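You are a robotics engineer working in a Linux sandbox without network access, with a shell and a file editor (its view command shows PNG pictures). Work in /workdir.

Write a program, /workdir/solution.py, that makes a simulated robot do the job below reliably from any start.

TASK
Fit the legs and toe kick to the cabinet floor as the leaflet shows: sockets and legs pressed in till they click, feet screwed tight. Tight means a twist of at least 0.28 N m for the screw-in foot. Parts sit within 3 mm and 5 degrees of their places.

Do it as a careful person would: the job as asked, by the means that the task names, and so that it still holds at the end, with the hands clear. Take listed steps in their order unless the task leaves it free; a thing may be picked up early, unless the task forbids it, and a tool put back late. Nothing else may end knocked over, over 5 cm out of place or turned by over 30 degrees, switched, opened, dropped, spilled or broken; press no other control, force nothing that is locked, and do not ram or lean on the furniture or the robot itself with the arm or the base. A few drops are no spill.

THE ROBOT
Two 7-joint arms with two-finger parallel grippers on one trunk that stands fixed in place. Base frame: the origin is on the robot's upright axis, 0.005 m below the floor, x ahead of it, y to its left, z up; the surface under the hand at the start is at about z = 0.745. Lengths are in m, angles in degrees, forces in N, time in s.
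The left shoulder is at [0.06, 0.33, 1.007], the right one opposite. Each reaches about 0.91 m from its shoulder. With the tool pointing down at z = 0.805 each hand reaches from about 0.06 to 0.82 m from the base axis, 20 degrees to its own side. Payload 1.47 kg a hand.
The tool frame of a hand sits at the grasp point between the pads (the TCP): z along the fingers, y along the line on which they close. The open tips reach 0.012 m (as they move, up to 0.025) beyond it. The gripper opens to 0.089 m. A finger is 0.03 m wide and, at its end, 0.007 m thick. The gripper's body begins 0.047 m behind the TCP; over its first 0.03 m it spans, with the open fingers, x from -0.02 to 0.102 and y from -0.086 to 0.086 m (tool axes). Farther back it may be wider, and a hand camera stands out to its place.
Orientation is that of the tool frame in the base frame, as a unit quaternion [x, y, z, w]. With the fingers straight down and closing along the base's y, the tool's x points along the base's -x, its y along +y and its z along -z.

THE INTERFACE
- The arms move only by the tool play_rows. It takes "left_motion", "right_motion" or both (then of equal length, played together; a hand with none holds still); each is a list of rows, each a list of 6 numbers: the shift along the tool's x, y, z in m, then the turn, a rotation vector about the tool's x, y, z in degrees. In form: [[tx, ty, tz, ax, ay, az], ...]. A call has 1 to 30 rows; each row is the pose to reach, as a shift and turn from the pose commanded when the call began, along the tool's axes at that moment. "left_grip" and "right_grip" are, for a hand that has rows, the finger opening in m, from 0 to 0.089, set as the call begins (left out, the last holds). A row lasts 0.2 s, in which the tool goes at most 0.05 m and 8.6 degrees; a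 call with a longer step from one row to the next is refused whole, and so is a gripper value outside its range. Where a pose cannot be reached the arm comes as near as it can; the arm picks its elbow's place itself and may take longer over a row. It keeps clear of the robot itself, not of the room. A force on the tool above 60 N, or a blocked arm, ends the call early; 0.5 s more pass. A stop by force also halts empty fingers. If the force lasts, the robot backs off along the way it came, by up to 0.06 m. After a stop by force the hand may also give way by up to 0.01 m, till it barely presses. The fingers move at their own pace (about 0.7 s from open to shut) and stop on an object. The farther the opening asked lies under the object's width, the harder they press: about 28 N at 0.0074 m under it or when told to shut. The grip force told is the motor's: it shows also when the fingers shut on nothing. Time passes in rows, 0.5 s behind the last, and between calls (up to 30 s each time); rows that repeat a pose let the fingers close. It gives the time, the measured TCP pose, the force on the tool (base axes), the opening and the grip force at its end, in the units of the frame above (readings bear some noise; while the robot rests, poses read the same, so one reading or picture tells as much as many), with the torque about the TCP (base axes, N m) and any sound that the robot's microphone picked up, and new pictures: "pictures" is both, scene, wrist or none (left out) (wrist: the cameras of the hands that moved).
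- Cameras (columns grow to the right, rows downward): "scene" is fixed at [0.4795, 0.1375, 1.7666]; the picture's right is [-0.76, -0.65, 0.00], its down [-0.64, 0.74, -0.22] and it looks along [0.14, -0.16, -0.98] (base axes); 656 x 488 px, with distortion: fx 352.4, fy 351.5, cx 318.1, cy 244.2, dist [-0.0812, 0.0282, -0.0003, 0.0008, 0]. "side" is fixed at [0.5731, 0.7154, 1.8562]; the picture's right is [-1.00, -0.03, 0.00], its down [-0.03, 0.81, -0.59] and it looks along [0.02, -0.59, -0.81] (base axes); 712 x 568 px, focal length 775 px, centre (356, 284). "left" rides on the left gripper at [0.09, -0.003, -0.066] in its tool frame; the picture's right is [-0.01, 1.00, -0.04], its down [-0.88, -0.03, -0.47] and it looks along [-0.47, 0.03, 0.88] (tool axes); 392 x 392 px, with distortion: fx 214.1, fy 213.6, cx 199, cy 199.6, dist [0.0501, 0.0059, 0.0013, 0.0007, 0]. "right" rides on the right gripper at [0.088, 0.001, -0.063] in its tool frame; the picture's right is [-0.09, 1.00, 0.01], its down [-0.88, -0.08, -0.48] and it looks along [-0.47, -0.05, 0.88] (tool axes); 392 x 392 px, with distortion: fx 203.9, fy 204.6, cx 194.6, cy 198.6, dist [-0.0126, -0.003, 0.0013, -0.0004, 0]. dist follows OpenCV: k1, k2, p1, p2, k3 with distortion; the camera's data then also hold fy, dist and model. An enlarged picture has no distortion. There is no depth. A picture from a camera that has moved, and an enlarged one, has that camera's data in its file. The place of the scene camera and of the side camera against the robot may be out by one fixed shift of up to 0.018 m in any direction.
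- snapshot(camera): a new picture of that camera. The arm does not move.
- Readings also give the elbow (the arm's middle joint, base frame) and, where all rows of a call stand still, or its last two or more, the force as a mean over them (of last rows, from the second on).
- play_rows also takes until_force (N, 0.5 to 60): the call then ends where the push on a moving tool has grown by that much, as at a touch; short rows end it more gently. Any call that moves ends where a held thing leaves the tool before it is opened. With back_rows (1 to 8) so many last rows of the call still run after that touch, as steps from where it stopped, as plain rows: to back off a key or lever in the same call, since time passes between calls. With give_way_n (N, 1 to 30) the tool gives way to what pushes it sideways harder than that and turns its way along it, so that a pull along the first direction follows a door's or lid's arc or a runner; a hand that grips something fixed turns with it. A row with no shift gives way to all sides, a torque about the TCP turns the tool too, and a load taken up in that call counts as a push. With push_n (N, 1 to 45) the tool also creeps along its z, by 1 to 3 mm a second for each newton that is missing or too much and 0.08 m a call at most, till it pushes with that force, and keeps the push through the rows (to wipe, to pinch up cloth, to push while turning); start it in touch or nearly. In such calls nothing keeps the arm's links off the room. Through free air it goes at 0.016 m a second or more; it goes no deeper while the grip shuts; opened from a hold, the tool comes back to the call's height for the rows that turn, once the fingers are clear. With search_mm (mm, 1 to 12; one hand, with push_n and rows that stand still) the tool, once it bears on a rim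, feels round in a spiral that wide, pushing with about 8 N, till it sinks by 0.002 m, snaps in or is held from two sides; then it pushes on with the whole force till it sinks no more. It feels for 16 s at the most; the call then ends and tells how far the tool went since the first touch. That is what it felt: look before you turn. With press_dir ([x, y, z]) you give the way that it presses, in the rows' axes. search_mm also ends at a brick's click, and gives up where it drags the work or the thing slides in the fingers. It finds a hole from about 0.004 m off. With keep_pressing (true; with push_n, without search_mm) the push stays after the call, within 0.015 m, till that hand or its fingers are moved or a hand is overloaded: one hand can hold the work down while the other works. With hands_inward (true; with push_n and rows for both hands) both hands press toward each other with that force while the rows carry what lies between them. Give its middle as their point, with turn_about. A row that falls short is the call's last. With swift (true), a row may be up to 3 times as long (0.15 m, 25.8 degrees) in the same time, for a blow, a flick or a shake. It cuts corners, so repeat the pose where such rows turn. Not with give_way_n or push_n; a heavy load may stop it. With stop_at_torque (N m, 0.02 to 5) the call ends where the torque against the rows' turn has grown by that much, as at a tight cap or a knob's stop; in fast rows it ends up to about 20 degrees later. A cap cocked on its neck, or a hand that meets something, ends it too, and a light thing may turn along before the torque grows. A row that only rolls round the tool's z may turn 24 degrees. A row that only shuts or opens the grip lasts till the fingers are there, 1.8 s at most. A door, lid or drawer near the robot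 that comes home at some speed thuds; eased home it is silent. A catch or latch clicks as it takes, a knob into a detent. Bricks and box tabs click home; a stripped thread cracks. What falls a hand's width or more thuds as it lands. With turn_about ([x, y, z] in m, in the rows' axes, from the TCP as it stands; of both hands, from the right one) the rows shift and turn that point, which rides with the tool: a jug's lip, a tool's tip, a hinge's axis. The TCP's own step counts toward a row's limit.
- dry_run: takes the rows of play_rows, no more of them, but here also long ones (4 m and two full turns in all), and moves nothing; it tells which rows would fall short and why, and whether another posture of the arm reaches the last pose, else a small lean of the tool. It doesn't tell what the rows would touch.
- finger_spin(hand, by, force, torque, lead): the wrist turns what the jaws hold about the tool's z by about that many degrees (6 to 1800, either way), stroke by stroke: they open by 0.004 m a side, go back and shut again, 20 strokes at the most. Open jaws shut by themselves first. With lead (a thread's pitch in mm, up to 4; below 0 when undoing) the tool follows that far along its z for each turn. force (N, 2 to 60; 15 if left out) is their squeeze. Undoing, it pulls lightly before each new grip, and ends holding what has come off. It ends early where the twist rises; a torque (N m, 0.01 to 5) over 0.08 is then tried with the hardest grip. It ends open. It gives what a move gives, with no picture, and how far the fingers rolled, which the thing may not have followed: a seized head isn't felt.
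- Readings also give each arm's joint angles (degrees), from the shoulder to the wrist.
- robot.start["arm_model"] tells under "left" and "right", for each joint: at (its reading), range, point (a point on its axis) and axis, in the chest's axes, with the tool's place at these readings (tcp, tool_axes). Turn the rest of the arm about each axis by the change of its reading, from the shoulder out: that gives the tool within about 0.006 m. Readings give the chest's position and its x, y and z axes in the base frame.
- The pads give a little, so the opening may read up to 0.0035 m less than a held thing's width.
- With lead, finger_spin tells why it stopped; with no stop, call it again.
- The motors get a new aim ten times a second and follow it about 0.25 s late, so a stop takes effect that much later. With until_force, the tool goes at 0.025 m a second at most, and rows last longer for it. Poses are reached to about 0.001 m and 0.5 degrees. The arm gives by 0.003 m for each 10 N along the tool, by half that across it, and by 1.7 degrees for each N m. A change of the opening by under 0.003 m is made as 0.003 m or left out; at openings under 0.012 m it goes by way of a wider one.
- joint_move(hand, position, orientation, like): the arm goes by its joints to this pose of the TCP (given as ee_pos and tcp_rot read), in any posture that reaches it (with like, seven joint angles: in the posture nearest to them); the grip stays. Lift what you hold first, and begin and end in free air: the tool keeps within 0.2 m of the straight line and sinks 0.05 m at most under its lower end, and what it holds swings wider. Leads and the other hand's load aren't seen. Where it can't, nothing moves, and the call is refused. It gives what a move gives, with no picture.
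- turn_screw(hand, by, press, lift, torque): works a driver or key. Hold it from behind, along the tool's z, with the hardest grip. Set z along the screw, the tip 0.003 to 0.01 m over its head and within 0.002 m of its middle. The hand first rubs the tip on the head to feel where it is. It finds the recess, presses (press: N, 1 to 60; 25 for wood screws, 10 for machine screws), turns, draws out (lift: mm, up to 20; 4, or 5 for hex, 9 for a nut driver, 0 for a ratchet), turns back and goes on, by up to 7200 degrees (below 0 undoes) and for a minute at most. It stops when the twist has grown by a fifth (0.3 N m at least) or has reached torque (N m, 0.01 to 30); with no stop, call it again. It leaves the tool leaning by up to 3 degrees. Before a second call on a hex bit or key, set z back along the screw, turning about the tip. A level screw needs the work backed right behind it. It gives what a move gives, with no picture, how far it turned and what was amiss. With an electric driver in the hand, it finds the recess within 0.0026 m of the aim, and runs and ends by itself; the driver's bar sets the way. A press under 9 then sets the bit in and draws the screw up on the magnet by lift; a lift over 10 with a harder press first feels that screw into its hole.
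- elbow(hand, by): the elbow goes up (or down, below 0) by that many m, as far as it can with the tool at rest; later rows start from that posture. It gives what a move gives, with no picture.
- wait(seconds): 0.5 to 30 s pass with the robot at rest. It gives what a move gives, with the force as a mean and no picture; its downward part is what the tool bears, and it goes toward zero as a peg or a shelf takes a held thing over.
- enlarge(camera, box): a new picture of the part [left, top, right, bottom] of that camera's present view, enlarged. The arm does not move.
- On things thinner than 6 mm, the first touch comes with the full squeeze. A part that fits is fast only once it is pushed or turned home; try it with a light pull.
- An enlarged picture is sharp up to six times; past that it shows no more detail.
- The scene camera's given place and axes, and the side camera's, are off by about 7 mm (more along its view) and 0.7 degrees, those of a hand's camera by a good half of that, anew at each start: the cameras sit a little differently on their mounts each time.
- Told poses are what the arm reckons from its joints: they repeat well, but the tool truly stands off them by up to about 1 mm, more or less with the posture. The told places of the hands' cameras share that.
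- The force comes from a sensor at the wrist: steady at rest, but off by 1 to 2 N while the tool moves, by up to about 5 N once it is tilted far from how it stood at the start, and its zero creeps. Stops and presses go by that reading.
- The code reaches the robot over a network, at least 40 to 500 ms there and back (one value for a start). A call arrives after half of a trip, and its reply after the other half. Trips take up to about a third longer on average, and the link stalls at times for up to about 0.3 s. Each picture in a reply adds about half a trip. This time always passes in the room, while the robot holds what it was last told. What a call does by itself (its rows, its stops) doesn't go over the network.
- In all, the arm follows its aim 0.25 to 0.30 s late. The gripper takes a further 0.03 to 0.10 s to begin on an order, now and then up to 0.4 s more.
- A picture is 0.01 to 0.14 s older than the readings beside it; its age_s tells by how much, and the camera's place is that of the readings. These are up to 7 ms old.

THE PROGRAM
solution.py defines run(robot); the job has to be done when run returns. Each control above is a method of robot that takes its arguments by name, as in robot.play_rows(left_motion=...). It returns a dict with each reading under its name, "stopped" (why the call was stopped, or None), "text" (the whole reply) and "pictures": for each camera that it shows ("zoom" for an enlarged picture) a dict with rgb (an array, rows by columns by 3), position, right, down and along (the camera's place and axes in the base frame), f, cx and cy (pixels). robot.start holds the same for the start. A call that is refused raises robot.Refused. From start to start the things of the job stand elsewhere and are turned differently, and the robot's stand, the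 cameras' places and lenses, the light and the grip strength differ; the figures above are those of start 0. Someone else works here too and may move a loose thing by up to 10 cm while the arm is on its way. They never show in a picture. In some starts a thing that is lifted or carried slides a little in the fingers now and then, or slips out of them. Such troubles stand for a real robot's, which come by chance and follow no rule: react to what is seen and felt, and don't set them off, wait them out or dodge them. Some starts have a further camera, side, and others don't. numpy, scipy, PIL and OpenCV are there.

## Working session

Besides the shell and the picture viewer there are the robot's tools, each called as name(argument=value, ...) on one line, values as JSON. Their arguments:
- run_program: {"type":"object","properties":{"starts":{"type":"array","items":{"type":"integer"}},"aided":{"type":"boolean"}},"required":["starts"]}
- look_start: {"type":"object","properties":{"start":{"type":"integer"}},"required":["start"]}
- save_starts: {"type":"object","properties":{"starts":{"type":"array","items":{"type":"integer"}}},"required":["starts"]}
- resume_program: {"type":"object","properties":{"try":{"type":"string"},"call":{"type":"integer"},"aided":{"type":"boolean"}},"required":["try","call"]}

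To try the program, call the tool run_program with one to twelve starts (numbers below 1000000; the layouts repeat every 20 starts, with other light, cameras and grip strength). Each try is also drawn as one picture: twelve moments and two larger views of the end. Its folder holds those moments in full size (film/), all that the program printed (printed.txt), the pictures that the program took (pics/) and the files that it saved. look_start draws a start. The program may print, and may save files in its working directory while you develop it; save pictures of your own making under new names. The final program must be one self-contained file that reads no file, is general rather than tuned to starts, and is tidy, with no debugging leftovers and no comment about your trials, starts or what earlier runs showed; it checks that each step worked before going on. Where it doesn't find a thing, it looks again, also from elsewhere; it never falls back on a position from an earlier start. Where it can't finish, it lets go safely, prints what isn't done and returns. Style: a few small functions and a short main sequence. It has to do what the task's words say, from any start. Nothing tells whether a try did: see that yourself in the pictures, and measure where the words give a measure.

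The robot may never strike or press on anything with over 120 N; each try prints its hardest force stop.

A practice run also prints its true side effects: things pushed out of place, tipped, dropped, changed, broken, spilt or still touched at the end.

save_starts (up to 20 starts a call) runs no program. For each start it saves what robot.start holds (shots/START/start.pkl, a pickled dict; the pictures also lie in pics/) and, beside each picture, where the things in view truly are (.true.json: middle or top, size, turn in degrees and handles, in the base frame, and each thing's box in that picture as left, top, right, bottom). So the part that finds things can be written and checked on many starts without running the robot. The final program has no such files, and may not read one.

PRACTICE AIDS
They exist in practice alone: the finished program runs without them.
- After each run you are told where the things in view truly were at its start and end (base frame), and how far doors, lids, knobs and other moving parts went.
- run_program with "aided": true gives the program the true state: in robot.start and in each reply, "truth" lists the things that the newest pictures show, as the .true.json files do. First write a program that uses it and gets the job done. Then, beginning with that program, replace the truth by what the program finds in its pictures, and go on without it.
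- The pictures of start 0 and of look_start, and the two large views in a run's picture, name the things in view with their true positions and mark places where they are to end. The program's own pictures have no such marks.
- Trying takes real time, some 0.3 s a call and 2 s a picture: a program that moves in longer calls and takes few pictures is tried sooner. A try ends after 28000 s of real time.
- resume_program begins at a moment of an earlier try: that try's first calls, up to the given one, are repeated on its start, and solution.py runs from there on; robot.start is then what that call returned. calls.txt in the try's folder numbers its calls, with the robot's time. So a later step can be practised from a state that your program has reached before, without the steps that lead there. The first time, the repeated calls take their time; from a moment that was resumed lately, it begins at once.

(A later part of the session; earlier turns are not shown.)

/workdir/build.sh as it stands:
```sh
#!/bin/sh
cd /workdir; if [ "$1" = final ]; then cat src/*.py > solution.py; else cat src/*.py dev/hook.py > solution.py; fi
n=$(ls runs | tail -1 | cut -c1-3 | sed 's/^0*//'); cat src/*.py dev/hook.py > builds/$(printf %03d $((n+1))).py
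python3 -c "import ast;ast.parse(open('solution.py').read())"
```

```bash
cd /workdir; cat src/d_arm.py src/e_find.py
```

```text
# ---------------------------------------------------------------- one arm

JOINT_STIFFNESS = np.array([1500, 1500, 1000, 1000, 1000, 800, 800])  # N m per radian


class Arm:
    def __init__(self, robot, side):
        self.robot, self.side, self.reading = robot, side, robot.start
        model = {name: np.array(value) for name, value in robot.start["arm_model"][side].items()}
        chest = frame(robot.start["chest position"], np.transpose(robot.start["chest axes"]))
        self.zero, self.tool = model["at"], chest @ frame(model["tcp"], model["tool_axes"].T)
        self.pivots, self.axes = apply(chest, model["point"]), model["axis"] @ chest[:3, :3].T
        self.limits = model["range"].T + [[8], [-8]]
        self.limits[:, 3] = 38, 155  # the elbow is neither stretched nor folded
        self.limits[1, 0] = 70  # the upper arm stays off the chest
        self.shoulder, self.outward = self.pivots[0], np.sign(self.pivots[0, 1])
        self.camera = View(robot.start["pictures"][side])
        self.mount = inverse(self.pose) @ self.camera.pose
        self.correction, self.load, self.clicked, self.parked = np.eye(4), None, False, False

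    def __getitem__(self, name):
        return np.array(self.reading[f"{self.side}_{name}"], float)

    @property
    def pose(self):
        return frame(self["ee_pos"], Rotation.from_quat(self["tcp_rot"]).as_matrix())

    @property
    def opening(self):
        return float(self["grip_width"])

    @property
    def holds(self):
        return self.load is not None and self.opening > 0.008

    @property
    def held(self):
        """The load in the base frame."""
        return self.load.at(self.pose @ self.load.pose)

    @held.setter
    def held(self, part):
        self.load = part.at(inverse(self.pose) @ part.pose)

    def forward(self, joints):
        """Tool poses, wrist positions and Jacobians for rows of joint angles."""
        poses, pivots, axes = np.tile(np.eye(4), (len(joints), 1, 1)), [], []
        for pivot, axis, change in zip(self.pivots, self.axes, np.radians(joints - self.zero).T):
            pivots.append(poses[:, :3, :3] @ pivot + poses[:, :3, 3])
            axes.append(poses[:, :3, :3] @ axis)
            turns = Rotation.from_rotvec(np.outer(change, axis)).as_matrix()
            poses = poses @ frame(pivot - turns @ pivot, turns)
        poses = poses @ self.tool
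        rates = np.concatenate([np.cross(axes, poses[:, :3, 3] - pivots), axes], axis=2)
        return poses, pivots[5], rates.transpose(1, 2, 0)

    def solve(self, poses, like=None):
        """Joint angles, elbow up, that come nearest to the poses, and which of the poses they reach."""
        poses, weights = np.array(poses), np.array([1, 1, 1, 0.3, 0.3, 0.3])
        joints = np.zeros((len(poses), 7)) + ([0, 0, 0, 90, 0, 70, 0] if like is None else like)
        if like is None:
            joints[:, 0] = self.bearing(poses[:, :3, 3] - 0.25 * poses[:, :3, 2]) * self.axes[0, 2]
            tools, _, rates = self.forward(joints)
            turns = Rotation.from_matrix(poses[:, :3, :3] @ tools[:, :3, :3].transpose(0, 2, 1)).as_quat()
            joints[:, 6] = 2 * np.degrees(np.arctan2((turns[:, :3] * rates[:, 3:, 6]).sum(axis=1), turns[:, 3]))
        for _ in range(30):
            tools, _, rates = self.forward(joints)
            turns = Rotation.from_matrix(poses[:, :3, :3] @ tools[:, :3, :3].transpose(0, 2, 1)).as_rotvec()
            misses = np.c_[poses[:, :3, 3] - tools[:, :3, 3], turns] * weights
            rates = rates * weights[:, None]
            pull = np.einsum("nij,ni->nj", rates, misses)
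            held = ((joints <= self.limits[0]) & (pull < 0)) | ((joints >= self.limits[1]) & (pull > 0))
            held[:, 2], held[:, 6] = True, False
            damping = np.eye(7) * np.where(held, 1e3, 3e-4)[:, None]
            steps = np.degrees(np.linalg.solve(rates.transpose(0, 2, 1) @ rates + damping, pull[..., None])[..., 0])
            joints = joints + steps * 25 / np.maximum(np.abs(steps).max(axis=1, keepdims=True), 25)
            joints[:, :6], joints[:, 6] = np.clip(joints, *self.limits)[:, :6], (joints[:, 6] + 180) % 360 - 180
        return joints, (length(misses) < 5e-4) & (np.abs(joints[:, 6]) < self.limits[1, 6])

    def bearing(self, points):
        offsets = points - self.shoulder
        return np.degrees(np.arctan2(offsets[..., 1], offsets[..., 0]))

    def aim(self, target, distance, roll=0, lean=28):
        """The tool pose whose camera looks at the target; without roll, the camera is on the far side."""
        tool = turn(z=self.bearing(target) + roll) @ turn(x=180) @ turn(y=lean)
        return shift(*(target - apply(tool @ self.mount, distance * UP))) @ tool

    def call(self, control, **arguments):
        self.reading = getattr(self.robot, control)(**arguments)
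        self.clicked |= any(sound in str(self.reading.get("heard")) for sound in ("snap", "click"))
        if self.reading["stopped"] and not arguments.keys() & {"until_force", "stop_at_torque", "push_n"}:
            raise Setback(self.reading["stopped"])
        return self.reading["stopped"]

    def play(self, rows, grip=None, **options):
        options[f"{self.side}_motion"] = np.array(rows, float).tolist()
        if grip is not None:
            options[f"{self.side}_grip"] = float(grip)
        return self.call("play_rows", **options)

    def grip(self, opening):
        self.play([np.zeros(6)], opening)

    def glide(self, pose, step=0.03, **options):
        """Go straight to the pose."""
        for _ in range(2):
            row = as_row(inverse(self.pose) @ pose)
            count = min(int(max(length(row[:3]) / step, length(row[3:]) / 8)) + 1, 29)
            stopped = self.play(np.outer(np.r_[1:count + 1, count] / count, row), **options)
            if stopped or length((pose - self.pose)[:3, 3]) < 0.005:
                return
        raise Setback("a pose is out of reach")

    def lower(self, pose, force, step=0.002):
        """Go down to the pose, or until something bears that force. Returns the height left."""
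        self.glide(pose, step, until_force=force)
        return self.pose[2, 3] - pose[2, 3]

    def touching_side(self):
        """After a touch from above: 1 or -1, the side along the tool's y on which the hand bears."""
        before = self["moment"]
        self.glide(shift(z=-0.003) @ self.pose)
        print("   side", np.cross(UP, self["moment"] - before) @ self.pose[:3, 1], self["ft_force"])
        return np.sign(np.cross(UP, self["moment"] - before) @ self.pose[:3, 1])

    def rise(self, height):
        self.play(np.outer(np.linspace(0, height, int(height / 0.016) + 2)[1:], np.r_[self.pose[2, :3], 0, 0, 0]))

    def swing(self, joints, halvings=3):
        """Go to these joint angles through free air; in shorter stages if that is refused."""
        pose = self.forward(joints[None])[0][0]
        try:
            self.call("joint_move", hand=self.side, position=pose[:3, 3].tolist(), like=joints.tolist(),
                      orientation=Rotation.from_matrix(pose[:3, :3]).as_quat().tolist())
        except self.robot.Refused:
            if not halvings:
                raise
            for stage in (self["joint angles"] + joints) / 2, joints:
                self.swing(stage, halvings - 1)

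    def look(self, detail=None):
        """The hand camera's view: whole, or enlarged round a point."""
        fingers = Thing("fingers", hand(self.pose, self.opening).solids[:10], self.pose)
        if detail is None:
            return View(self.robot.snapshot(camera=self.side)["pictures"][self.side], self.correction, fingers)
        pixel = np.clip(self.camera.project(detail, self.pose @ self.mount), 55, self.camera.size - 55).astype(int)
        reply = self.robot.enlarge(camera=self.side, box=np.r_[pixel - 55, pixel + 55].tolist())
        return View(reply["pictures"]["zoom"], self.correction, fingers)

    @property
    def roll(self):
        """The last joint's angle, counted about the tool's z."""
        return self["joint angles"][6] * np.sign(self.axes[6] @ self.tool[:3, 2])

    def regrip(self, opening, roll):
        self.grip(opening)
        count = int(abs(roll) / 23) + 1
        self.play(np.outer(np.arange(1, count + 1) / count, [0, 0, 0, 0, 0, roll]))
        self.grip(0)

    def press(self, force):
        """Push straight down. The aim leads the way the arm gives, so that the work is not shoved aside."""
        axes = self.pose[:3, :3]
        rates = axes.T @ self.forward(self["joint angles"][None])[2][0, :3]
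        give = rates / JOINT_STIFFNESS @ rates.T + np.diag([1.5e-4, 1.5e-4, 3e-4])
        self.play(np.outer(np.arange(3, force + 27, 3), np.r_[give @ -axes[2], 0, 0, 0]), until_force=force)


# ---------------------------------------------------------------- finding things

def dark_dots(view):
    darkness = 0.7 - np.exp(-cv2.morphologyEx(view.light, cv2.MORPH_BLACKHAT, np.ones((17, 17))))
    cores = cv2.dilate(np.uint8(darkness > 0.25), np.ones((3, 3))) & (darkness > 0)
    count, labels, boxes, _ = cv2.connectedComponentsWithStats(cores)
    dots = [label for label in range(1, count) if 6 < boxes[label, 4] < 200 and boxes[label, 2:4].max() < 17]
    return np.reshape(ndimage.center_of_mass(darkness, labels, dots), (-1, 2))[:, ::-1]


def find_panel(view, level):
    """The bare panel's rough pose and scale from the pattern of its holes, or None."""
    spots, pattern = view.on_level(dark_dots(view), level) @ [1, 1j, 0], HOLES @ [1, 1j, 0]
    matches = [(0.3, None)]
    for first, last in permutations(spots, 2):
        stretch = (last - first) / (pattern[-1] - pattern[0])
        middle, scale = first - stretch * pattern[0], abs(stretch)
        if 0.8 < scale < 1.25 and (np.abs(middle + stretch * pattern[:, None] - spots).min(axis=1) < 0.004).sum() >= 6:
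            pose = shift(middle.real, middle.imag, level) @ turn(z=np.angle(stretch, deg=True))
            matches.append((fit([view], [model("panel", scale, pose)], np.zeros(6), reaches=[0.008])[1], (pose, scale)))
    return max(matches, key=itemgetter(0))[1]


def calibrate(sessions, pose, scale):
    """From each hand's views of the holes: the panel's pose and scale, and the corrections of the cameras' places."""
    shots = [(number, view, dark_dots(view), view.shows(apply(pose, HOLES * scale), view.fingers))
             for number, views in enumerate(sessions) for view in views]

    def unpack(values):
        own = values[2:].reshape(len(sessions), 9)
        panels = [pose @ shift(x, y, values[0]) @ turn(z=heading) for x, y, heading in own[:, :3]]
        return panels, scale + values[1], [from_row(row) for row in own[:, 3:]]

    def misses(values):
        (panels, size, corrections), found = unpack(values), []
        for number, view, dots, shown in shots:
            holes = view.project(apply(panels[number], HOLES[shown] * size), view.pose @ corrections[number])
            found += [dots[length(dots - hole).argmin()] - hole for hole in holes if len(dots)]
        return np.ravel(found)

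    values = np.zeros(2 + 9 * len(sessions))
    for tolerance in (6, 2, 0.4):
        values = least_squares(misses, values, loss="cauchy", f_scale=tolerance, x_scale="jac").x
    if np.mean(length(misses(values).reshape(-1, 2)) < 1) < 0.6:
        raise Setback("the views of the panel's holes disagree")
    panels, size, corrections = unpack(values)
    return panels[0], size, corrections


CELL = 0.003
GRID = np.moveaxis(np.mgrid[0.1:1.05:CELL, -0.75:0.75:CELL], 0, -1)


def from_above(views, layer, z, hiding=(), unseen=0):
    """What the views show on average at each cell of the grid, taken at this height."""
    points = np.dstack([GRID, np.full(GRID.shape[:2], z)])
    seen, total = np.zeros((2, *GRID.shape[:2]))
    for view in views:
        shown = length(points - view.eye) < 1.7 * (view.eye[2] - z)
        shown[shown] = view.shows(points[shown], view.blinds(hiding))
        seen += shown
        total += shown * view.read(getattr(view, layer), view.project(points))
    return np.where(seen, total / np.maximum(seen, 1), unseen)


def blobs(chart, least):
    """Where the chart has a blob of about a part's size, the clearest first."""
    contrast = ndimage.gaussian_filter(chart, 0.014 / CELL) - ndimage.gaussian_filter(chart, 0.035 / CELL)
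    peaks = (contrast == ndimage.maximum_filter(contrast, 9)) & (contrast > least)
    return GRID[peaks][np.argsort(-contrast[peaks])]


def best_views(views, point, count=4):
    shown = [view for view in views if view.shows(point[None], view.fingers)[0]]
    return sorted(shown, key=lambda view: length((view.eye - point)[:2]))[:count]


def resting(thing, spot, level):
    """The thing moved so that it is centred on the spot and its lowest point is at the level."""
    return thing.at(shift(*(spot - thing.middle[:2]), level - thing.bottom) @ thing.pose)


def find_white(views, thing, headings, allowed):
    """Find the panel or the toe kick by its white upper face: on an allowed cell, turned by one of the headings."""
    corners, matches = apply(thing.pose, thing.solids[0].face(thing.pose[2, :3])), []
    middle, sides = corners.mean(axis=0), np.c_[thing.pose[:3, 0], np.cross(UP, thing.pose[:3, 0])]
    chart = np.float32(from_above(views, "white", middle[2]))
    offsets = np.moveaxis(np.mgrid[-80:81, -80:81], 0, -1) * CELL
    for heading in headings:
        beyond = (np.abs(offsets @ turn(z=heading)[:2, :3] @ sides) - np.ptp(corners @ sides, axis=0) / 2).max(axis=2)
        face, border = beyond < 0, np.abs(beyond - 0.01) < 0.01
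        match = cv2.filter2D(chart, -1, face / face.sum() - border / border.sum()) * allowed
        move = shift(*GRID.reshape(-1, 2)[match.argmax()]) @ turn(z=heading) @ shift(*-middle[:2])
        matches.append((thing.at(move @ thing.pose), match.max()))
    return max(matches, key=itemgetter(1))[0]


def toe_kick_guesses(views, scale, table, allowed, others):
    """Where the toe kick may be: upright on its board, toppled onto its rings, or anyhow with its rings in sight."""
    for tilt, level in (0, table + BOARD_THICKNESS * scale), (60, table):
        guess = find_white(views, resting(model("toe kick", scale, turn(x=tilt)), 0, level), range(0, 180, 2), allowed)
        yield from (guess.at(about(guess.middle, heading * UP) @ guess.pose) for heading in (0, 180))
    ring = SHAPES["toe kick"][-1].middle * scale
    for first, last in permutations(blobs(from_above(views, "grey", table + 0.045, others) * allowed, 0.04), 2):
        if abs(length(last - first) / 2 - ring[0]) < 0.01:
            heading = np.angle((last - first) @ [1, 1j], deg=True)
            for tilt, height in (25, 0.03), (25, 0.05), (-20, 0.06), (-70, 0.06):
                middle = shift(*(first + last) / 2, table + height) @ turn(z=heading) @ turn(x=tilt)
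                yield model("toe kick", scale, middle @ shift(z=-ring[2]))


def find_toe_kick(views, scale, table, allowed, others):
    """The toe kick, and how well it fits."""
    matches = []
    for guess in toe_kick_guesses(views, scale, table, allowed, others):
        fallen = int(guess.tilt > 1)
        slack = [0.005, 0.005, 0.003, 5, 2, 2] if fallen else [0.005, 0.005, 0.001, 0, 0, 2]
        part, share = fit(best_views(views, guess.middle), [guess], slack, guess.pose[:3, :3], others,
                          reaches=(0.015, 0.01) * fallen + (0.008, 0.005, 0.003))
        matches.append((part, share - 0.1 * fallen))
        if len(matches) > 1 and max(share for _, share in matches) > 0.6:
            break
    print("   kick", len(matches), sorted((float(round(share, 2)), round(part.tilt)) for part, share in matches)[-4:])
    return max(matches, key=itemgetter(1))


def nest_level(part):
    """The height below which the part may be hidden in a hole."""
    upright = part.tilt < 8 or part.kind == "leg" and part.tilt > 172
    return (part.bottom + {"socket": 0.008, "toe kick": -0.002}.get(part.kind, 0.016)) * upright


def greyness(views, part, others):
    """How much of the part looks grey, where nothing hides it."""
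    core = part.middle + 0.7 * (part.points - part.middle)
    shown = np.array([view.shows(core, view.blinds(others)) for view in views], bool)
    grey = np.array([view.read(view.neutral, view.project(core)[None])[0] for view in views])
    return grey[shown].sum() / (shown.sum() + 0.1 * len(core))


def identify(views, spot, scale, ground, lift, others):
    """The small part that fits best at this spot, about `lift` above the ground, and how well it fits."""
    views, matches = best_views(views, np.r_[spot, ground + lift + 0.027]), []
    for kind, tilt, headings, doubt in RESTS:
        guesses = [resting(model(kind, scale, turn(z=heading) @ turn(*tilt)), spot, ground + lift)
                   for heading in headings]
        adjust = partial(fit, views, others=others, above=nest_level(guesses[0]) - 0.003)
        rough = [adjust([guess], [0.01, 0.01, 0.003, 0, 0, 15], reaches=(0.013, 0.008, 0.005)) for guess in guesses]
        guess = max(rough, key=itemgetter(1))[0]
        for slide, rocking in [(0, 0), (0, 2)] + [(-0.011, 0), (0.011, 0)] * (kind == "leg"):
            part, share = adjust([guess.at(guess.pose @ shift(z=slide))], [0.01, 0.01, 0.003, rocking, rocking, 15],
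                                 reaches=(0.006, 0.004, 0.002))
            sunk = part.bottom < ground - 0.006
            matches.append((part, share * greyness(views, part, others) - doubt - 0.025 * rocking - sunk))
    return max(matches, key=itemgetter(1))


def bore_evidence(view, leg):
    """Above 0 if the leg seems open at its model's upper end, below 0 if at the lower. A closed end looks even."""
    end, tube = np.sign((view.eye - leg.middle) @ leg.pose[:3, 2]), leg.solids[0]
    upper = [(x, y, end) for x, y in product(np.linspace(-1, 1, 21), repeat=2) if np.hypot(x, y) < 0.91 and x > 0.15]
    slips = np.array(list(product([0], range(-2, 3), range(-5, 6))))[:, None] * 0.001
    pixels = view.project(apply(squared_up(leg).pose, tube.middle + upper * tube.half + slips))
    unevenness = view.read(cv2.GaussianBlur(view.light, (0, 0), 1.5), pixels).std(axis=1).min()
    print("   bore", unevenness.round(3))
    return end * np.log(unevenness / 0.09 + 1e-3)


def sheets(views, panel):
    """The cells with something wide that is neither wood nor the panel: the leaflet, and the floor."""
    neutral = ndimage.gaussian_filter(from_above(views, "neutral", panel.pose[2, 3], unseen=1), 2) > 0.4
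    cells = np.c_[GRID.reshape(-1, 2), np.full(neutral.size, panel.pose[2, 3])]
    neutral &= panel.distance(cells).reshape(neutral.shape) > 0.01
    return cv2.morphologyEx(np.uint8(neutral), cv2.MORPH_OPEN, disc(0.07)) > 0


def disc(radius):
    return cv2.getStructuringElement(cv2.MORPH_ELLIPSE, (2 * round(radius / CELL) + 1,) * 2)


def cell_of(points):
    cells = np.clip(np.rint((points[..., :2] - GRID[0, 0]) / CELL).astype(int), 0, np.array(GRID.shape[:2]) - 1)
    return cells[..., 0], cells[..., 1]
```

```bash
cd /workdir; cat src/f_bench.py
```

```text
# ---------------------------------------------------------------- what is where, and how to get at it

HOVER = 0.06
Option = namedtuple("Option", "cost arm tool part")


class Bench:
    """What is known of the table: the panel, the parts in their seats, the loose parts and the leaflet."""

    def __init__(self, pose, scale):
        self.panel, self.scale = model("panel", scale, pose), scale
        self.seated = {}  # (kind, seat number): how far that part still is above home
        self.fast = set()
        self.loose, self.leaflet, self.free = [], np.zeros(GRID.shape[:2]), []
        self.failed = []  # tool poses at which something went wrong

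    @property
    def table(self):
        return self.panel.pose[2, 3] - PANEL_THICKNESS * self.scale

    @property
    def boards(self):
        return self.table + BOARD_THICKNESS * self.scale

    @property
    def fitted(self):
        return [self.home(*place, gap) for place, gap in self.seated.items()]

    def home(self, kind, seat, gap=0.0):
        spot = SEATS[:2].mean(axis=0) if kind == "toe kick" else SEATS[seat]
        return model(kind, self.scale, self.panel.pose @ shift(*(spot + KINDS[kind].home * UP) * self.scale + gap * UP))

    def unfinished(self):
        places = [(kind, seat) for kind in KINDS for seat in range(1 if kind == "toe kick" else len(SEATS))]
        return [place for place in places if place not in self.fast]

    def free_seats(self, kind):
        return [seat for other, seat in self.unfinished() if other == kind and (kind, seat) not in self.seated]

    def ground(self, spot):
        return self.panel.pose[2, 3] if self.panel.covers(spot) else self.table

    def opening(self, kind):
        return max(KINDS[kind].width * self.scale + 0.013, 0.044)

    def track_panel(self, views, others=(), elsewhere=()):
        """Fit the panel and what is on it to the views, from where it was and from other poses."""
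        matches = [fit(views, [thing.at(pose @ inverse(self.panel.pose) @ thing.pose) for thing in (self.panel, *self.fitted)],
                       np.array([0.002, 0.002, 0, 0, 0, 0.7]) * (1 + len(wide)), others=others,
                       above=pose[2, 3] - 0.001, reaches=(*wide, 0.005, 0.003, 0.002, 0.001))
                   for pose in (self.panel.pose, *elsewhere) for wide in ((), (0.015, 0.009))]
        panel, share = max(matches, key=itemgetter(1))
        if share < 0.35:
            raise Setback("the panel is not where it was")
        self.panel = panel

    def survey(self, views):
        """Find the panel, the leaflet, the bare table and the loose parts."""
        self.seated, self.loose = dict.fromkeys(self.fast, 0), []
        white = find_white(views, self.panel, range(-30, 31, 2), length(GRID - self.panel.middle[:2]) < 0.12)
        self.track_panel(best_views(views, self.panel.middle), elsewhere=[white.pose])
        wide = sheets(views, self.panel)
        behind = wide & (GRID[..., 0] > self.panel.middle[0] + 0.1)
        self.leaflet = behind * np.minimum(0.02 + 0.8 * CELL * np.cumsum(behind, axis=0), 0.15)
        bare = ndimage.gaussian_filter(from_above(views, "table", self.table), 2) > 0.35
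        self.free = GRID[ndimage.distance_transform_edt(bare) * CELL > 0.06]
        allowed = cv2.dilate(np.uint8(wide), disc(0.01)) == 0
        if self.missing("toe kick"):
            self.take_in([find_toe_kick(views, self.scale, self.table, allowed, self.fitted)])
        self.find_small_parts(views, allowed)
        self.search_seats(views)

    def missing(self, kind):
        return len(self.free_seats(kind)) > sum(part.kind == kind for part in self.loose)

    def take_in(self, matches, known=()):
        """Count the best matches among the loose parts, as long as such parts are missing."""
        for part, share in sorted(matches, key=itemgetter(1), reverse=True):
            taken = any(thing.covers(part.middle, 0.008) for thing in known) or any(
                other.distance(part.middle[None]) < 0.008 for other in self.loose)
            if share > 0.33 and self.missing(part.kind) and not taken:
                self.loose.append(squared_up(part))

    def find_small_parts(self, views, allowed):
        known, matches = self.fitted + self.loose, []
        for spot in blobs(from_above(views, "grey", self.table + 0.031 * self.scale, known), 0.15):
            if allowed[cell_of(spot)] and not any(thing.covers(spot, 0.004) for thing in known):
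                for lift in 0.003, 0.012, 0.023:  # on the ground, in a board, on a board
                    matches.append(identify(views, spot, self.scale, self.ground(spot), lift, known))
                    if matches[-1][1] > 0.6:
                        break
        self.take_in(matches, known)

    def search_seats(self, views):
        """A part that slipped from the hand, or could not be made fast, may be in a seat or on its rim."""
        kind = self.unfinished()[0][0]
        rules, seats = KINDS[kind], self.free_seats(kind) if self.missing(kind) else []
        guesses = [(self.home(kind, seat, gap), rocking)
                   for seat, gap, rocking in product(seats, (rules.lodged - 0.004, 0.002, rules.entry), (0, 2))]
        for seat, heading in product(seats, range(0, 360, 60)):
            part = self.home(kind, seat, rules.lodged - 0.004)
            guesses.append((part.at(part.pose @ turn(*25 * turn(z=heading)[:3, 0])), 6))
        matches = [fit(best_views(views, guess.middle, 6), [guess], [0.003, 0.003, 0.003, rocking, rocking, 2],
                       others=self.fitted, above=self.boards - 0.005) for guess, rocking in guesses]
        self.take_in(sorted(matches, key=lambda match: match[1] - 0.005 * min(match[0].tilt, 12))[-1:])

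    def settle(self):
        """Count a loose part as seated if it stands upright in a free seat."""
        for part in list(self.loose):
            for seat in self.free_seats(part.kind):
                offset = (part.pose - self.home(part.kind, seat).pose)[:3, 3]
                if part.tilt < 6 and length(offset[:2]) < 0.003 and abs(offset[2]) < KINDS[part.kind].lodged:
                    self.seated[part.kind, seat] = offset[2]
                    self.loose.remove(part)

    def chart(self, margin, without=None):
        """The height of the highest thing within the margin of each cell."""
        heights = self.table + self.leaflet
        for thing in [self.panel, *self.fitted, *self.loose]:
            for solid in thing.solids if thing is not without else ():
                corners, footprint = apply(thing.pose, solid.corners), np.zeros(heights.shape)
                cv2.fillConvexPoly(footprint, cv2.convexHull(np.int32(cell_of(corners)[::-1]).T), corners[:, 2].max())
                heights = np.maximum(heights, footprint)
        return cv2.dilate(heights, disc(margin))

    def clearance(self, chart, arm, joints, points):
        """For each row of joint angles, how high the wrist and these points of the tool stay above all things."""
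        tools, wrists, _ = arm.forward(joints)
        body = np.hstack([points @ tools[:, :3, :3].transpose(0, 2, 1) + tools[:, None, :3, 3],
                          wrists[:, None] + rod(0.06, (-0.055, 0)).points])
        heights = chart[cell_of(body)]
        bulky = np.r_[points[:, 2] < -0.045, np.ones(body.shape[1] - len(points), bool)]
        heights[:, bulky] = np.maximum(heights[:, bulky], self.boards) + 0.005
        return (body[..., 2] - heights).min(axis=1)

    def costs(self, arm, tools, opening, without=None):
        """How awkward each tool pose is; infinite where it is out of reach or the hand would hit something."""
        tools = np.array(tools)
        joints, reached = arm.solve(tools)
        above, reached_above = arm.solve(shift(z=HOVER) @ tools, joints)
        tight, roomy = (self.clearance(self.chart(margin, without), arm, joints, hand(np.eye(4), opening).points) > 0
                        for margin in (0.003, 0.012))
        slack = np.minimum(joints - arm.limits[0], arm.limits[1] - joints)
        costs = np.degrees(np.arccos(np.clip(-tools[:, 2, 2], -1, 1))) ** 2 / 40 + 40 * ~roomy
        costs += np.maximum(20 - slack, 0).sum(axis=1) + np.abs(above - joints).max(axis=1) / 2
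        costs += sum(150 * (length((tools - tool)[:, :3, 3]) < 0.015) * (length((tools - tool)[:, :3, 0]) < 0.4)
                     for tool in self.failed)
        return np.where(reached & reached_above & tight, costs + np.abs(joints[:, 6]) / 20, np.inf)

    def above_ground(self, tool, part):
        """The tool pose that holds the part, moved up if the fingertips would touch the ground."""
        tips = hand(tool, self.opening(part.kind))
        missing = max(self.ground(part.middle), part.bottom) + 0.004 - replace(tips, solids=tips.solids[:8]).bottom
        return raised(tool, max(missing, 0))

    def options(self, arms, part, without):
        """The best way to hold the part at its pose, for each arm and grasp that can."""
        ways, best = [], {}
        for (number, (grasp, cost)), spin in product(enumerate(grasps(part.kind, self.scale)), KINDS[part.kind].spins):
            exact = propped_up(part).pose @ turn(z=spin) @ grasp
            if angle(exact[:3, 2], -UP) < 66:
                tool = self.above_ground(exact, part)
                if tool[2, 3] - exact[2, 3] < 0.0145:
                    ways.append((number, cost + 150 * abs(tool[2, 1]), tool))
        for arm in arms if ways else ():
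            costs = self.costs(arm, [tool for *_, tool in ways], self.opening(part.kind), without)
            for (number, extra, tool), cost in zip(ways, costs + 30 * length(part.middle - arm.shoulder) + 8 * arm.parked):
                if cost + extra < best.get((arm, number), [np.inf])[0]:
                    best[arm, number] = Option(cost + extra, arm, tool, part)
        return best

    def stops(self, part):
        """Poses in which the part can be put down to take it anew, on the bare table or on the panel."""
        spots = [self.free[length(self.free - wish).argmin()]
                 for wish in (part.middle[:2], (0.55, -0.35), (0.55, 0.35)) if len(self.free)]
        spots += [*apply(self.panel.pose, np.outer([-0.02, 0.08, -0.075], [0, self.scale, 0]))[:, :2]]
        chart = self.chart(0.006, part)
        for spot, tilt in product(spots, STOPS[part.kind]):
            for heading in range(0, 360, 30 if max(tilt) % 180 or part.kind == "socket" else 360):
                placed = resting(part.at(self.panel.pose @ turn(z=heading) @ turn(*tilt)), spot, self.ground(spot))
                if placed.tilt < part.tilt + 15 and chart[cell_of(placed.points)].max() < placed.bottom + 0.001:
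                    yield placed

    def route(self, arms, part):
        """The cost and the first (pick, place) of the best way to a free seat, and the seat if it gets there."""
        def moves(picks, places):
            return [(pick.cost + place.cost + 100 * length(pick.part.middle - place.part.middle), pick, place)
                    for key, pick in picks.items() if (place := places.get(key))]

        picks = self.options(arms, part, part)
        seats = {seat: self.options(arms, self.home(part.kind, seat), part) for seat in self.free_seats(part.kind)}
        routes = [(*move, seat) for seat, places in seats.items() for move in moves(picks, places)]
        for stop in self.stops(part) if picks and not routes else ():
            holds = self.options(arms, stop, part)
            # With no way on from there either, it is progress to have the part more upright, or off the panel.
            onward = min((cost for places in seats.values() for cost, *_ in moves(holds, places)),
                         default=2000 + 20 * stop.tilt + 300 * self.panel.covers(stop.middle))
            routes += [(cost + onward, *move, None) for cost, *move in moves(picks, holds)]
        return min(routes, key=itemgetter(0), default=None)

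    def next_move(self, arms, kind):
        """What lies on the panel goes first. Of the legs, the awkward ones go while there is most room."""
        parts = [part for part in self.loose if part.kind == kind]
        for group in [part for part in parts if self.panel.covers(part.middle)], parts:
            routes = list(filter(None, (self.route(arms, part) for part in group)))
            if routes:
                return (max if kind == "leg" else min)(routes, key=itemgetter(0))[1:]
        raise Setback(f"no {kind} found that can be brought to a free seat")
```

```bash
cd /workdir; cat src/g_job.py
```

```text
# ---------------------------------------------------------------- the steps

TABLE_HEIGHT = 0.745  # roughly; the panel's holes tell it exactly
PITCH = 0.004
TIGHT, HARD_STOP = 0.36, 0.55  # N m: the twist asked for plus the sensor's error, and one that shows the thread's end
ROUNDS, MOVES = 12, 50  # how often to look round anew, and the moves in one round, at most


class Fitter:
    def __init__(self, robot):
        self.arms = [Arm(robot, side) for side in ("right", "left")]
        self.bench, self.surveys = Bench(shift(0.45, 0, TABLE_HEIGHT + PANEL_THICKNESS), 1), 0

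    @property
    def out(self):
        return [arm for arm in self.arms if not arm.parked]

    def travel(self, arm, pose):
        """With the other arm out of the way, rise as far as needed, swing over and come down to the pose."""
        for other in self.out:
            if other is not arm:
                self.park(other)
        arm.parked = False
        self.move_over(arm, pose)

    def park(self, arm):
        self.move_over(arm, shift(*arm.shoulder + [0.24, 0.23 * arm.outward, 0.05]) @ turn(z=45 * arm.outward) @ turn(x=180))
        arm.parked = True

    def move_over(self, arm, pose):
        chart = self.bench.chart(0.015)
        points = np.vstack([thing.points for thing in (hand(np.eye(4), arm.opening), arm.load) if thing])
        for level in self.bench.table + np.arange(0.06, 0.36, 0.02):
            start, end = (shift(z=max(level - tool[2, 3], 0)) @ tool for tool in (arm.pose, pose))
            path = np.linspace(arm.solve([start], arm["joint angles"])[0][0], arm.solve([end])[0][0], 40)
            if self.bench.clearance(chart, arm, path, points).min() > 0.015:
                break
        if level > arm.pose[2, 3] + 0.002:
            arm.glide(arm.forward(path)[0][0])
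        # Only short swings are sure to follow the path that was checked.
        for index in np.linspace(0, len(path) - 1, int(np.ptp(path[:, :6], axis=0).max() / 55) + 2, dtype=int):
            if index or np.abs(path[0] - arm["joint angles"]).max() > 12:
                arm.swing(path[index])
        if level > pose[2, 3]:
            arm.glide(pose)

    def look_at(self, arm, target, *stance):
        """The view of the target from that stance, in a list that is empty if the arm cannot get there."""
        try:
            self.travel(arm, arm.aim(target, *stance))
        except arm.robot.Refused:
            return []
        return [arm.look()]

    def look_around(self, arm):
        """Views of this arm's side of the table, from other places each time."""
        stances = (0.2, 0.08, 0, 28), (0.2, 0.33, 0, 28), (0.05, 0.4, 70, 10), (-0.05, 0.27, -100, 10), (0, 0, -55, 30)
        middle = self.bench.panel.middle + turn(z=137 * self.surveys)[:3, 0] * 0.02 * min(self.surveys, 3)
        return [view for x, y, roll, lean in stances
                for view in self.look_at(arm, middle + [x, y * arm.outward, 0], 0.35, roll * arm.outward, lean)]

    def calibrate_cameras(self):
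        """Find the bare panel and calibrate both hand cameras on it. Returns the views taken."""
        level = self.bench.panel.pose[2, 3]
        tries = (find_panel(view, level) for x, y in product((0.45, 0.6, 0.3), (0, 0.15, -0.15))
                 for view in self.look_at(self.arms[y > 0], np.array([x, y, level]), 0.4))
        guess = next(filter(None, tries), None)
        if not guess:
            raise Setback("the panel is not to be seen")
        self.bench, sessions = Bench(*guess), []
        for arm in self.arms:
            sessions.append(self.look_around(arm))
            for distance, roll, lean in (0.27, -120, 0), (0.24, -30, 35), (0.24, 55, 35), (0.27, 120, 0):
                sessions[-1] += self.look_at(arm, guess[0][:3, 3], distance, roll * arm.outward, lean)
        pose, scale, corrections = calibrate(sessions, *guess)
        for arm, views, arm.correction in zip(self.arms, sessions, corrections):
            for view in views:
                view.pose = view.pose @ arm.correction
        self.bench = Bench(pose, scale)
        return sum(sessions, [])

    def survey(self):
        views = sum(map(self.look_around, self.arms), []) if self.surveys else self.calibrate_cameras()
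        self.surveys += 1
        self.bench.survey(views)
        for part in self.bench.loose:
            if part.kind == "leg":
                self.find_open_end(part)
        self.bench.settle()

    def find_open_end(self, leg):
        """Look at one end of a leg, in doubt at both, and turn its model round if the bore is at the other."""
        arm = min(self.arms, key=lambda arm: length(leg.middle - arm.shoulder))
        tools = np.array([about(leg.middle, leg.pose[:3, 1] * tilt) @ arm.aim(leg.middle, 0.25, roll)
                          for tilt in (-40, 0, 40) for roll in range(-150, 151, 30)
                          if abs(turn(*leg.pose[:3, 1] * tilt)[:3, 2] @ leg.pose[:3, 2]) > 0.55])
        eyes = (tools @ arm.mount)[:, :3, 3]
        ends = np.sign((eyes - leg.middle) @ leg.pose[:3, 2])
        sight = np.linspace(leg.middle + 0.02 * UP, eyes - 0.08 * UP, 30)
        hidden = (self.bench.chart(0.018, leg)[cell_of(sight)] > sight[..., 2]).any(axis=0)
        costs = self.bench.costs(arm, tools, arm.opening) + 500 * hidden
        stretch, evidence = length(tools[:, :3] @ [0, 0, -0.25, 1] - arm.shoulder), 0
        for _ in range(2):
            best = np.argmin(np.minimum(costs, 1e3 + 500 * hidden) + stretch)
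            self.travel(arm, tools[best])
            view = arm.look(leg.middle)
            tube = replace(leg, solids=leg.solids[:1])
            evidence += bore_evidence(view, fit([view], [tube], [0.004, 0.004, 0, 0, 0, 4], above=nest_level(leg))[0])
            stretch[ends == ends[best]] += 1e4
            if abs(evidence) > 0.5:
                break
        if evidence < 0:
            leg.pose = reversed_leg(leg).pose

    def pick(self, arm, tool, part):
        bench, rules = self.bench, KINDS[part.kind]
        arm.grip(bench.opening(part.kind))
        self.travel(arm, shift(z=HOVER) @ tool)
        rocking = 2 * (8 < part.tilt % 90 < 82)
        seen, share = fit([arm.look()], [part], [0.005, 0.005, 0.0002, rocking, rocking, 4], above=nest_level(part),
                          others=[other for other in bench.loose + bench.fitted if other is not part],
                          reaches=(0.009, 0.006, 0.004, 0.002))
        if share < 0.4:
            raise Setback(f"the {part.kind} is not where it was")
        tool = bench.above_ground(seen.pose @ inverse(part.pose) @ tool, seen)
        arm.glide(raised(tool, 0.04))
        gap = arm.lower(tool, 6, 0.004)
        for _ in range(4):
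            print("   down", 0, round(gap * 1e3, 1))
            if gap > rules.spare:  # a finger is on something beside the part: move off it, nudging the part along
                tool = tool @ shift(y=-0.0045 * arm.touching_side())
                arm.rise(0.005)
                arm.glide(raised(tool, gap + 0.002), 0.002, until_force=6)
                gap = arm.lower(tool, 6, 0.004)
        if gap > rules.spare:
            raise Setback(f"the fingers do not get down to the {part.kind}")
        if gap > 0.0015:
            arm.rise(0.001)
        arm.grip(0)
        arm.load = between_fingers(seen.at(inverse(arm.pose) @ propped_up(seen).pose))
        if propped_up(seen) is seen:
            self.check_grip(arm)
        bench.loose.remove(part)
        arm.rise(0.03 + 0.03 * (propped_up(seen) is not seen))
        self.check_grip(arm)

    def check_grip(self, arm, kind=None):
        kind = kind or arm.load.kind
        if abs(arm.opening - KINDS[kind].width * self.bench.scale) > 0.006:
            raise Setback(f"the {kind} is not properly in the hand")

    def track_load(self, arm, view):
        across = arm.pose[:3, 1]
        held, share = fit([view], [arm.held], [0.002, 0.001, 0, 0.1, 0.2, 5], np.c_[np.cross(across, UP), across, UP],
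                          reaches=(0.005, 0.004, 0.003, 0.002, 0.002, 0.001), either=True)
        if share < 0.3:
            raise Setback(f"the {held.kind} has twisted in the hand")
        arm.held = held

    def gauge(self, arm, tool, seat):
        """Touch the load down beside its seat, to feel how far it has slid in the fingers."""
        bench, kind = self.bench, arm.load.kind

        def over_rim(height):
            return tool_to_put(arm.load, bench.home(kind, seat, KINDS[kind].entry * bench.scale + height), tool) @ shift(y=0.008)

        self.travel(arm, over_rim(0.04))
        bench.track_panel([arm.look()], [arm.held])
        arm.glide(over_rim(0.035))
        slid = arm.lower(over_rim(-0.012), 4) - 0.012
        self.check_grip(arm)
        print("   gauge", round(slid * 1e3, 1), arm["ft_force"])
        if slid < -0.011:
            raise Setback("the seat is not where it was")
        if slid > 0.0015 and arm.load.kind == "foot":
            raise Setback("the foot has slid in the fingers and may be askew")
        arm.held = arm.held.at(shift(z=-slid) @ arm.held.pose)

    def insert(self, arm, tool, seat):
        """Line the held part up by eye and lower it into its seat; if it lands on the rim, try beside."""
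        bench, kind = self.bench, arm.load.kind
        entry = KINDS[kind].entry * bench.scale
        for x, y in (0, 0), (1, 0), (-1, 0), (0, 0), (0, 1), (0, -1), (2, 0), (-2, 0):
            if x == y == 0:
                self.gauge(arm, tool, seat)
            arm.glide(shift(z=entry + 0.015) @ tool_to_put(arm.load, bench.home(kind, seat), tool), 0.01)
            view = arm.look()
            self.track_load(arm, view)
            bench.track_panel([view], others=[arm.held])
            goal = tool_to_put(arm.load, bench.home(kind, seat), tool)
            goal[:3, 3] += 0.001 * (x * np.cross(UP, goal[:3, 1]) + y * goal[:3, 1])
            arm.glide(shift(z=entry + 0.006) @ goal, 0.01)
            arm.glide(shift(z=entry + 0.003) @ goal)
            gap = arm.lower(goal, 11)
            self.check_grip(arm)
            print("   gap", kind, seat, ((arm.pose - goal)[:3, 3] * 1e3).round(1))
            if gap < KINDS[kind].lodged * bench.scale:
                bench.seated[kind, seat] = gap
                return self.release(arm)
        raise Setback(f"the {kind} does not go into its seat")

    def put_down(self, arm, tool, part):
        goal = tool_to_put(arm.load, part, tool)
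        self.travel(arm, shift(z=0.04) @ goal)
        arm.lower(shift(z=-0.003) @ goal, 4, 0.003)
        self.check_grip(arm)
        self.bench.loose.append(part)
        self.release(arm)
        arm.glide(raised(arm.pose, 0.045))

    def release(self, arm):
        arm.grip(self.bench.opening(arm.load.kind))
        arm.load = None

    def reach_over(self, part, tip_height, opening, headings):
        """Bring a hand straight over a seated part, with the tips at this height on it. Returns the arm."""
        bench = self.bench

        def tool(heading):
            return part.pose @ shift(z=tip_height + fingertip(max(opening - 0.013, 0))) @ turn(z=heading) @ turn(x=180)

        tools = [tool(heading) for heading in headings]
        choices = [(cost + length(as_row(inverse(arm.pose) @ pose) * [300, 300, 300, 0.5, 0.5, 0.5]), arm, pose)
                   for arm in self.arms for pose, cost in zip(tools, bench.costs(arm, shift(z=0.03) @ tools, opening))]
        _, arm, pose = min(choices, key=itemgetter(0))
        row = as_row(inverse(arm.pose) @ pose)
        if opening and length(row[:2]) < 0.005 and length(row[3:]) < 10:
            arm.glide(pose)
            return arm
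        for other in self.out:
            other.rise(0.045)
        arm.grip(opening)
        self.travel(arm, shift(z=0.04) @ pose)
        before = bench.panel.pose
        bench.track_panel([arm.look()])
        pose = bench.panel.pose @ inverse(before) @ pose
        arm.glide(shift(z=0.025 if opening else 0.006) @ pose)
        if arm.lower(pose, 4, 0.003) > 0.005:
            raise Setback(f"the {part.kind} stands too high in its seat")
        return arm

    def press_home(self, part):
        """Push until the part clicks: a socket held by its cup, a leg under the closed fingertips."""
        scale = self.bench.scale
        if part.kind == "socket":
            arm = self.reach_over(part, 0.009 * scale, self.bench.opening("socket"), (0, 180))
            arm.grip(0)
        else:
            arm = self.reach_over(part, LEG_LENGTH * scale, 0, ROUND)
        for force in (44, 53):
            arm.press(force)
            if any(other.clicked for other in self.arms):
                break
        if part.kind == "socket":
            arm.grip(self.bench.opening("socket"))
        arm.rise(0.04)
        if not any(other.clicked for other in self.arms):
            raise Setback(f"the {part.kind} did not click")

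    def screw_tight(self, seat):
        """Run the foot down its thread, then tighten it while pressing, so that the panel does not turn along."""
        bench, place, opening = self.bench, ("foot", seat), self.bench.opening("foot")
        arm = self.reach_over(bench.home(*place, bench.seated[place]), 0.024 * bench.scale, opening, ROUND)
        degree = np.array([0, 0, PITCH * bench.scale / 360, 0, 0, 1])
        for _ in range(6):
            arm.regrip(opening, -160 - arm.roll)
            self.check_grip(arm, "foot")
            stopped = arm.play(np.outer(np.arange(1, 31) * 10.5, degree), stop_at_torque=0.12)
            bench.seated[place] = max(bench.seated[place] - (arm.roll + 160) * degree[2], 0)
            print("   stroke", round(arm.roll), round(bench.seated[place] * 1e3, 1), arm["moment"][2], arm.opening)
            if stopped:
                break
        if arm.roll > 90:
            arm.regrip(opening, -90)
        arm.play(np.zeros((4, 6)), push_n=24, keep_pressing=True)
        twists = np.zeros(1)
        while len(twists) < 22 and twists[-1] < HARD_STOP and np.sum(twists > TIGHT) < 6:
            arm.play(np.outer([1.5, 2.5, 2.5], degree), push_n=24, keep_pressing=True)
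            twists = np.r_[twists, arm["moment"][2]]
            print("   tighten", twists[-1], arm["ft_force"])
        arm.play(np.zeros((3, 6)), push_n=1)
        arm.grip(opening)
        arm.rise(0.04)
        if twists.max() <= TIGHT or bench.seated[place] > 0.003:
            raise Setback("the foot is not screwed down tight")

    def move_next(self, kind):
        """Bring a part into a free seat, or to where it can be taken better."""
        bench = self.bench
        pick, place, seat = bench.next_move(self.arms, kind)
        for arm in self.arms:
            arm.clicked = False
        try:
            self.pick(pick.arm, pick.tool, pick.part)
            if seat is None:
                self.put_down(place.arm, place.tool, place.part)
            else:
                self.insert(place.arm, place.tool, seat)
        except (Setback, pick.arm.robot.Refused):
            if pick.part in bench.loose:
                bench.failed.append(pick.tool)
            elif pick.arm.holds:
                bench.failed.append(place.tool)
                self.put_down(pick.arm, pick.tool, pick.part)
            raise
        if seat is None and kind != "leg":
            self.survey()

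    def fit_all(self):
        bench = self.bench
        for _ in range(MOVES):
            for kind, seat in bench.seated.keys() - bench.fast:
                if kind == "foot":
                    self.screw_tight(seat)
                elif kind != "toe kick":
                    self.press_home(bench.home(kind, seat))
                bench.seated[kind, seat] = 0
                bench.fast.add((kind, seat))
            if bench.unfinished():
                self.move_next(bench.unfinished()[0][0])

    def let_go(self):
        """Lower whatever a hand still holds until it bears, release it and withdraw."""
        for arm in self.out:
            if arm.holds:
                arm.lower(shift(z=self.bench.table - arm.held.bottom) @ arm.pose, 4, 0.005)
            arm.load = None
            arm.grip(min(arm.opening + 0.013, OPEN))
            arm.rise(HOVER)
            arm.grip(OPEN)

    def stand_clear(self):
        for arm in self.out:
            self.park(arm)


def between_fingers(part):
    """A part's pose in the tool frame once the pads have centred it and turned it flat between them."""
    axis = part.pose[:3, 1 if part.kind == "toe kick" else 2]
    wanted = axis * ([0, 1, 0] if part.kind == "toe kick" else [1, 0, 1])
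    twist = np.degrees(np.cross(axis, wanted / length(wanted)))
    return part.at(shift(y=-part.middle[1]) @ about(part.middle, twist) @ part.pose)


def tool_to_put(load, part, like):
    """The tool pose that puts the load at the part's pose; of equal ones, that which is turned most like `like`."""
    spins = KINDS[part.kind].spins
    tools = [part.pose @ turn(z=spin) @ inverse(load.pose) for spin in (spins if len(spins) <= 2 else range(360))]
    return max(tools, key=lambda tool: np.sum(tool[:3, :3] * like[:3, :3]))


def attempt(*steps):
    try:
        for step in steps:
            step()
    except Exception as trouble:  # whatever it was, a hand may have to let go and look again
        print("Setback:", trouble)


def run(robot):
    fitter = Fitter(robot)
    for _ in range(ROUNDS):
        if fitter.bench.unfinished():
            attempt(fitter.let_go, fitter.survey, fitter.fit_all)
    attempt(fitter.let_go, fitter.stand_clear)
    left = [f"{kind} {seat + 1}" for kind, seat in fitter.bench.unfinished()]
    print("Not done: " + ", ".join(left) if left else "All parts are fitted.")
```

View /workdir/v/y.png

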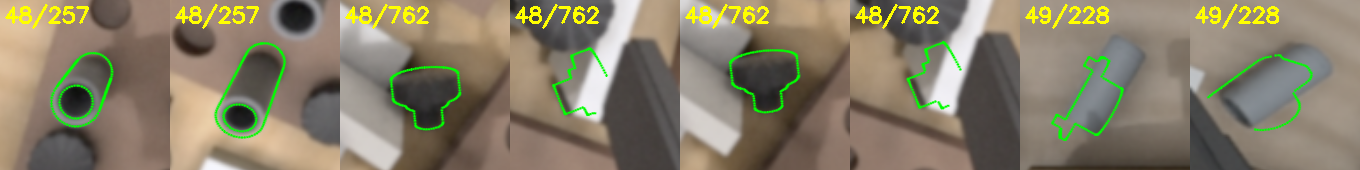

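```bash
cd /workdir; ./build.sh; cat dev/t4.py | head -60; (python3 dev/t4.py 0 10 > /tmp/t4a.txt 2>&1 &) ; python3 dev/t4.py 10 20 > /tmp/t4b.txt 2>&1; sleep 20; cut -c1-250 /tmp/t4a.txt | head -40; cut -c1-250 /tmp/t4b.txt | head -40
```

```text
from off import *
def world(s,rng):
    T=truth(s); g=lambda n:[t for t in T if t['name']==n]; p=g('cabinet floor panel')[0]; sc=p['size'][0]/0.2666
    B=Bench(shift(*p['centre'][:2],p['foot_top_z'][1])@turn(z=p['yaw']),sc)
    for n,k in(('leg socket','socket'),('cabinet leg','leg'),('toe kick','toe kick'),('screw-in foot','foot')):
        for t in g(n):
            yaw=t['yaw']+(rng.uniform(0,360) if k in('leg','foot') else 0); m=model(k,sc,turn(z=yaw)@turn(x=t['tilt'])); P=m.points; c=(P.max(0)+P.min(0))/2
            if k=='toe kick': c=apply(m.pose,np.array([0,0.0132,0.042])*sc)
            B.loose.append(squared_up(m.at(shift(*(t['centre']-c))@m.pose)))
    B.free=np.array([(.78,-.42),(.72,.42)])
    class R: start=pickle.load(open(f'shots/{s}/start.pkl','rb'))
    return B,[Arm(R,h) for h in('left','right')]
if __name__=='__main__':
  for s in range(int(sys.argv[1]),int(sys.argv[2])):
    B,arms=world(s,np.random.default_rng(s)); t0=time.time(); out=[]; n=0
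    while B.unfinished() and n<22:
        kind=B.unfinished()[0][0]; n+=1
        try: pick,place,seat=B.next_move(arms,kind)
        except Setback: out.append('FAIL-'+kind); B.seated[B.unfinished()[0]]=0; B.fast=set(B.seated); continue
        B.loose.remove(pick.part); a,b=(angle(o.tool[:3,2],-UP) for o in(pick,place))
        out.append(f"{kind[0]}{pick.arm.side[0].upper()}{'~' if seat is None else seat}"+(f"({a:.0f},{b:.0f};{pick.cost+place.cost:.0f})" if a+b>3 else ''))
        if seat is None: B.loose.append(place.part)
        else: B.seated[kind,seat]=0; B.fast=set(B.seated)
        for x in arms: x.parked=x is not pick.arm
    print(s,*out,round(time.time()-t0),'s',flush=True)
0 sL3 sL2 sL1 sL0 lR~(15,15;157) lR1(52,38;190) lR0 lR2 lR3 tR0(30,30;139) fR1 fR0 fR3 fR2 31 s
1 sL2 sL0 sR3(15,15;123) sR1(25,0;164) lR1(52,38;202) lR0(60,30;198) lR2(45,45;218) lR3 tR0 fR0 fR1(15,15;70) fL2 fL3 18 s
2 sR0 sR2 sR1 sL3 lR1(47,45;311) lL3(45,45;277) lR0(47,45;281) lR2(45,45;204) tR0 fR1 fR3(15,15;81) fL2(15,15;109) fL0(24,30;134) 17 s
3 sL0 sL2 sL1 sR3 lR~ lR3(52,38;187) lR1(47,45;242) lR0 lR2 tR0 fR1 fR3 fL0 fL2(15,15;92) 29 s
4 sL0 sR2 sL1 sR3(15,15;117) lR~ lR3(52,38;187) lR1(52,38;191) lR0(52,38;197) lR2 tR0 fR1 fR3(15,15;75) fR0 fR2(15,15;80) 29 s
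5 sL0 sL2 sL1 sL3 lR~(15,15;187) lL0(52,38;211) lR3(52,38;204) lR1 lR2 tR0(30,30;140) fR1 fR3 fR2 fR0 29 s
6 sL0 sL2 sL1 sL3 lR~(15,0;207) lR1(52,38;198) lR~(15,15;157) lR0(52,38;195) lR3(54,38;230) lR2(60,30;195) tR0(15,15;86) fR1 fR3 fR2 fR0 46 s
7 sL1 sL3 sL0 sL2 lR3(54,38;316) lR2 lR1 lR0 tL0(15,15;105) fL2 fL3 fL0 fR1 24 s
8 sL0 sL2 sL1 sL3 lR1(52,38;210) lR3(45,45;197) lR0 lR2 tR0 fR1 fR3 fL0 fL2 21 s
9 sL0 sL2 sL1 sL3(33,0;159) lR1(47,45;292) lR3(52,38;188) lR0 lR2 tR0 fR1 fR3(15,15;69) fR2(15,15;73) fR0(39,15;127) 20 s
10 sL2 sL0 sL1 sL3 lR~(15,15;153) lR1(52,38;191) lR3(45,45;211) lR0 lR2 tR0 fR1 fR3 fR2(15,15;74) fR0(15,15;73) 31 s
11 sL0 sL2 sL1 sL3(15,15;92) lL1(47,45;289) lR3(52,38;201) lR0 lR2 tL0 fL1 fL3 fL0 fR2 19 s
12 sL0 sL1 sL3 sL2(30,30;285) lL~(15,0;189) lL0(52,38;188) lR1(45,45;218) lR~(15,0;190) lR3(45,45;200) lR2 tR0 fR1 fR3 fL0 fL2(15,15;88) 35 s
13 sL0 sL1 sL3 sL2(15,15;99) lL~(15,15;212) lL0(52,38;189) lR1(45,45;224) lR3 lR2 tL0 fL1 fL3 fL0 fR2 29 s
14 sL0 sL2 sL3(15,15;80) sR1(38,30;244) lR~(15,15;172) lR3(52,38;188) lR~(15,15;175) lR1(52,38;192) lR2(45,45;210) lR0 tL0 fL3 fL1 fL0 fR2 48 s
15 sL0 sL2 sR1 sR3(15,15;99) lR~(15,0;184) lR3(52,38;186) lR~(15,15;142) lR1(52,38;190) lR0(52,38;194) lR2 tR0 fR1 fR3(15,15;62) fL0 fL2 51 s
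16 sL0 sL2 sL3 sL1 lR~(15,0;220) lL2(52,38;203) lR1 lR3 lR0(15,15;77) tL0 fL3 fL1 fL2 fR0(15,15;92) 32 s
17 sL0 sL1 sL3 sL2(35,15;190) lR~ lR1(52,38;202) lR3(54,38;275) lR0 lR2 tL0 fL1 fL3 fL0 fR2 31 s
18 sL0 sL2 sR1 sR3(15,15;105) lR~(15,15;143) lR1(52,38;191) lR0 lR2 lR3(15,15;72) tR0 fR1 fR3(15,15;86) fR0 fL2(15,15;107) 37 s
19 sL3 sL1 sL2 sL0(25,0;147) lR~(15,15;187) lR0(52,38;200) lR2(52,38;196) lR1(45,45;199) lR3(52,38;202) tR0 fR2 fR0 fL3 fL1(15,15;94) 33 s
```

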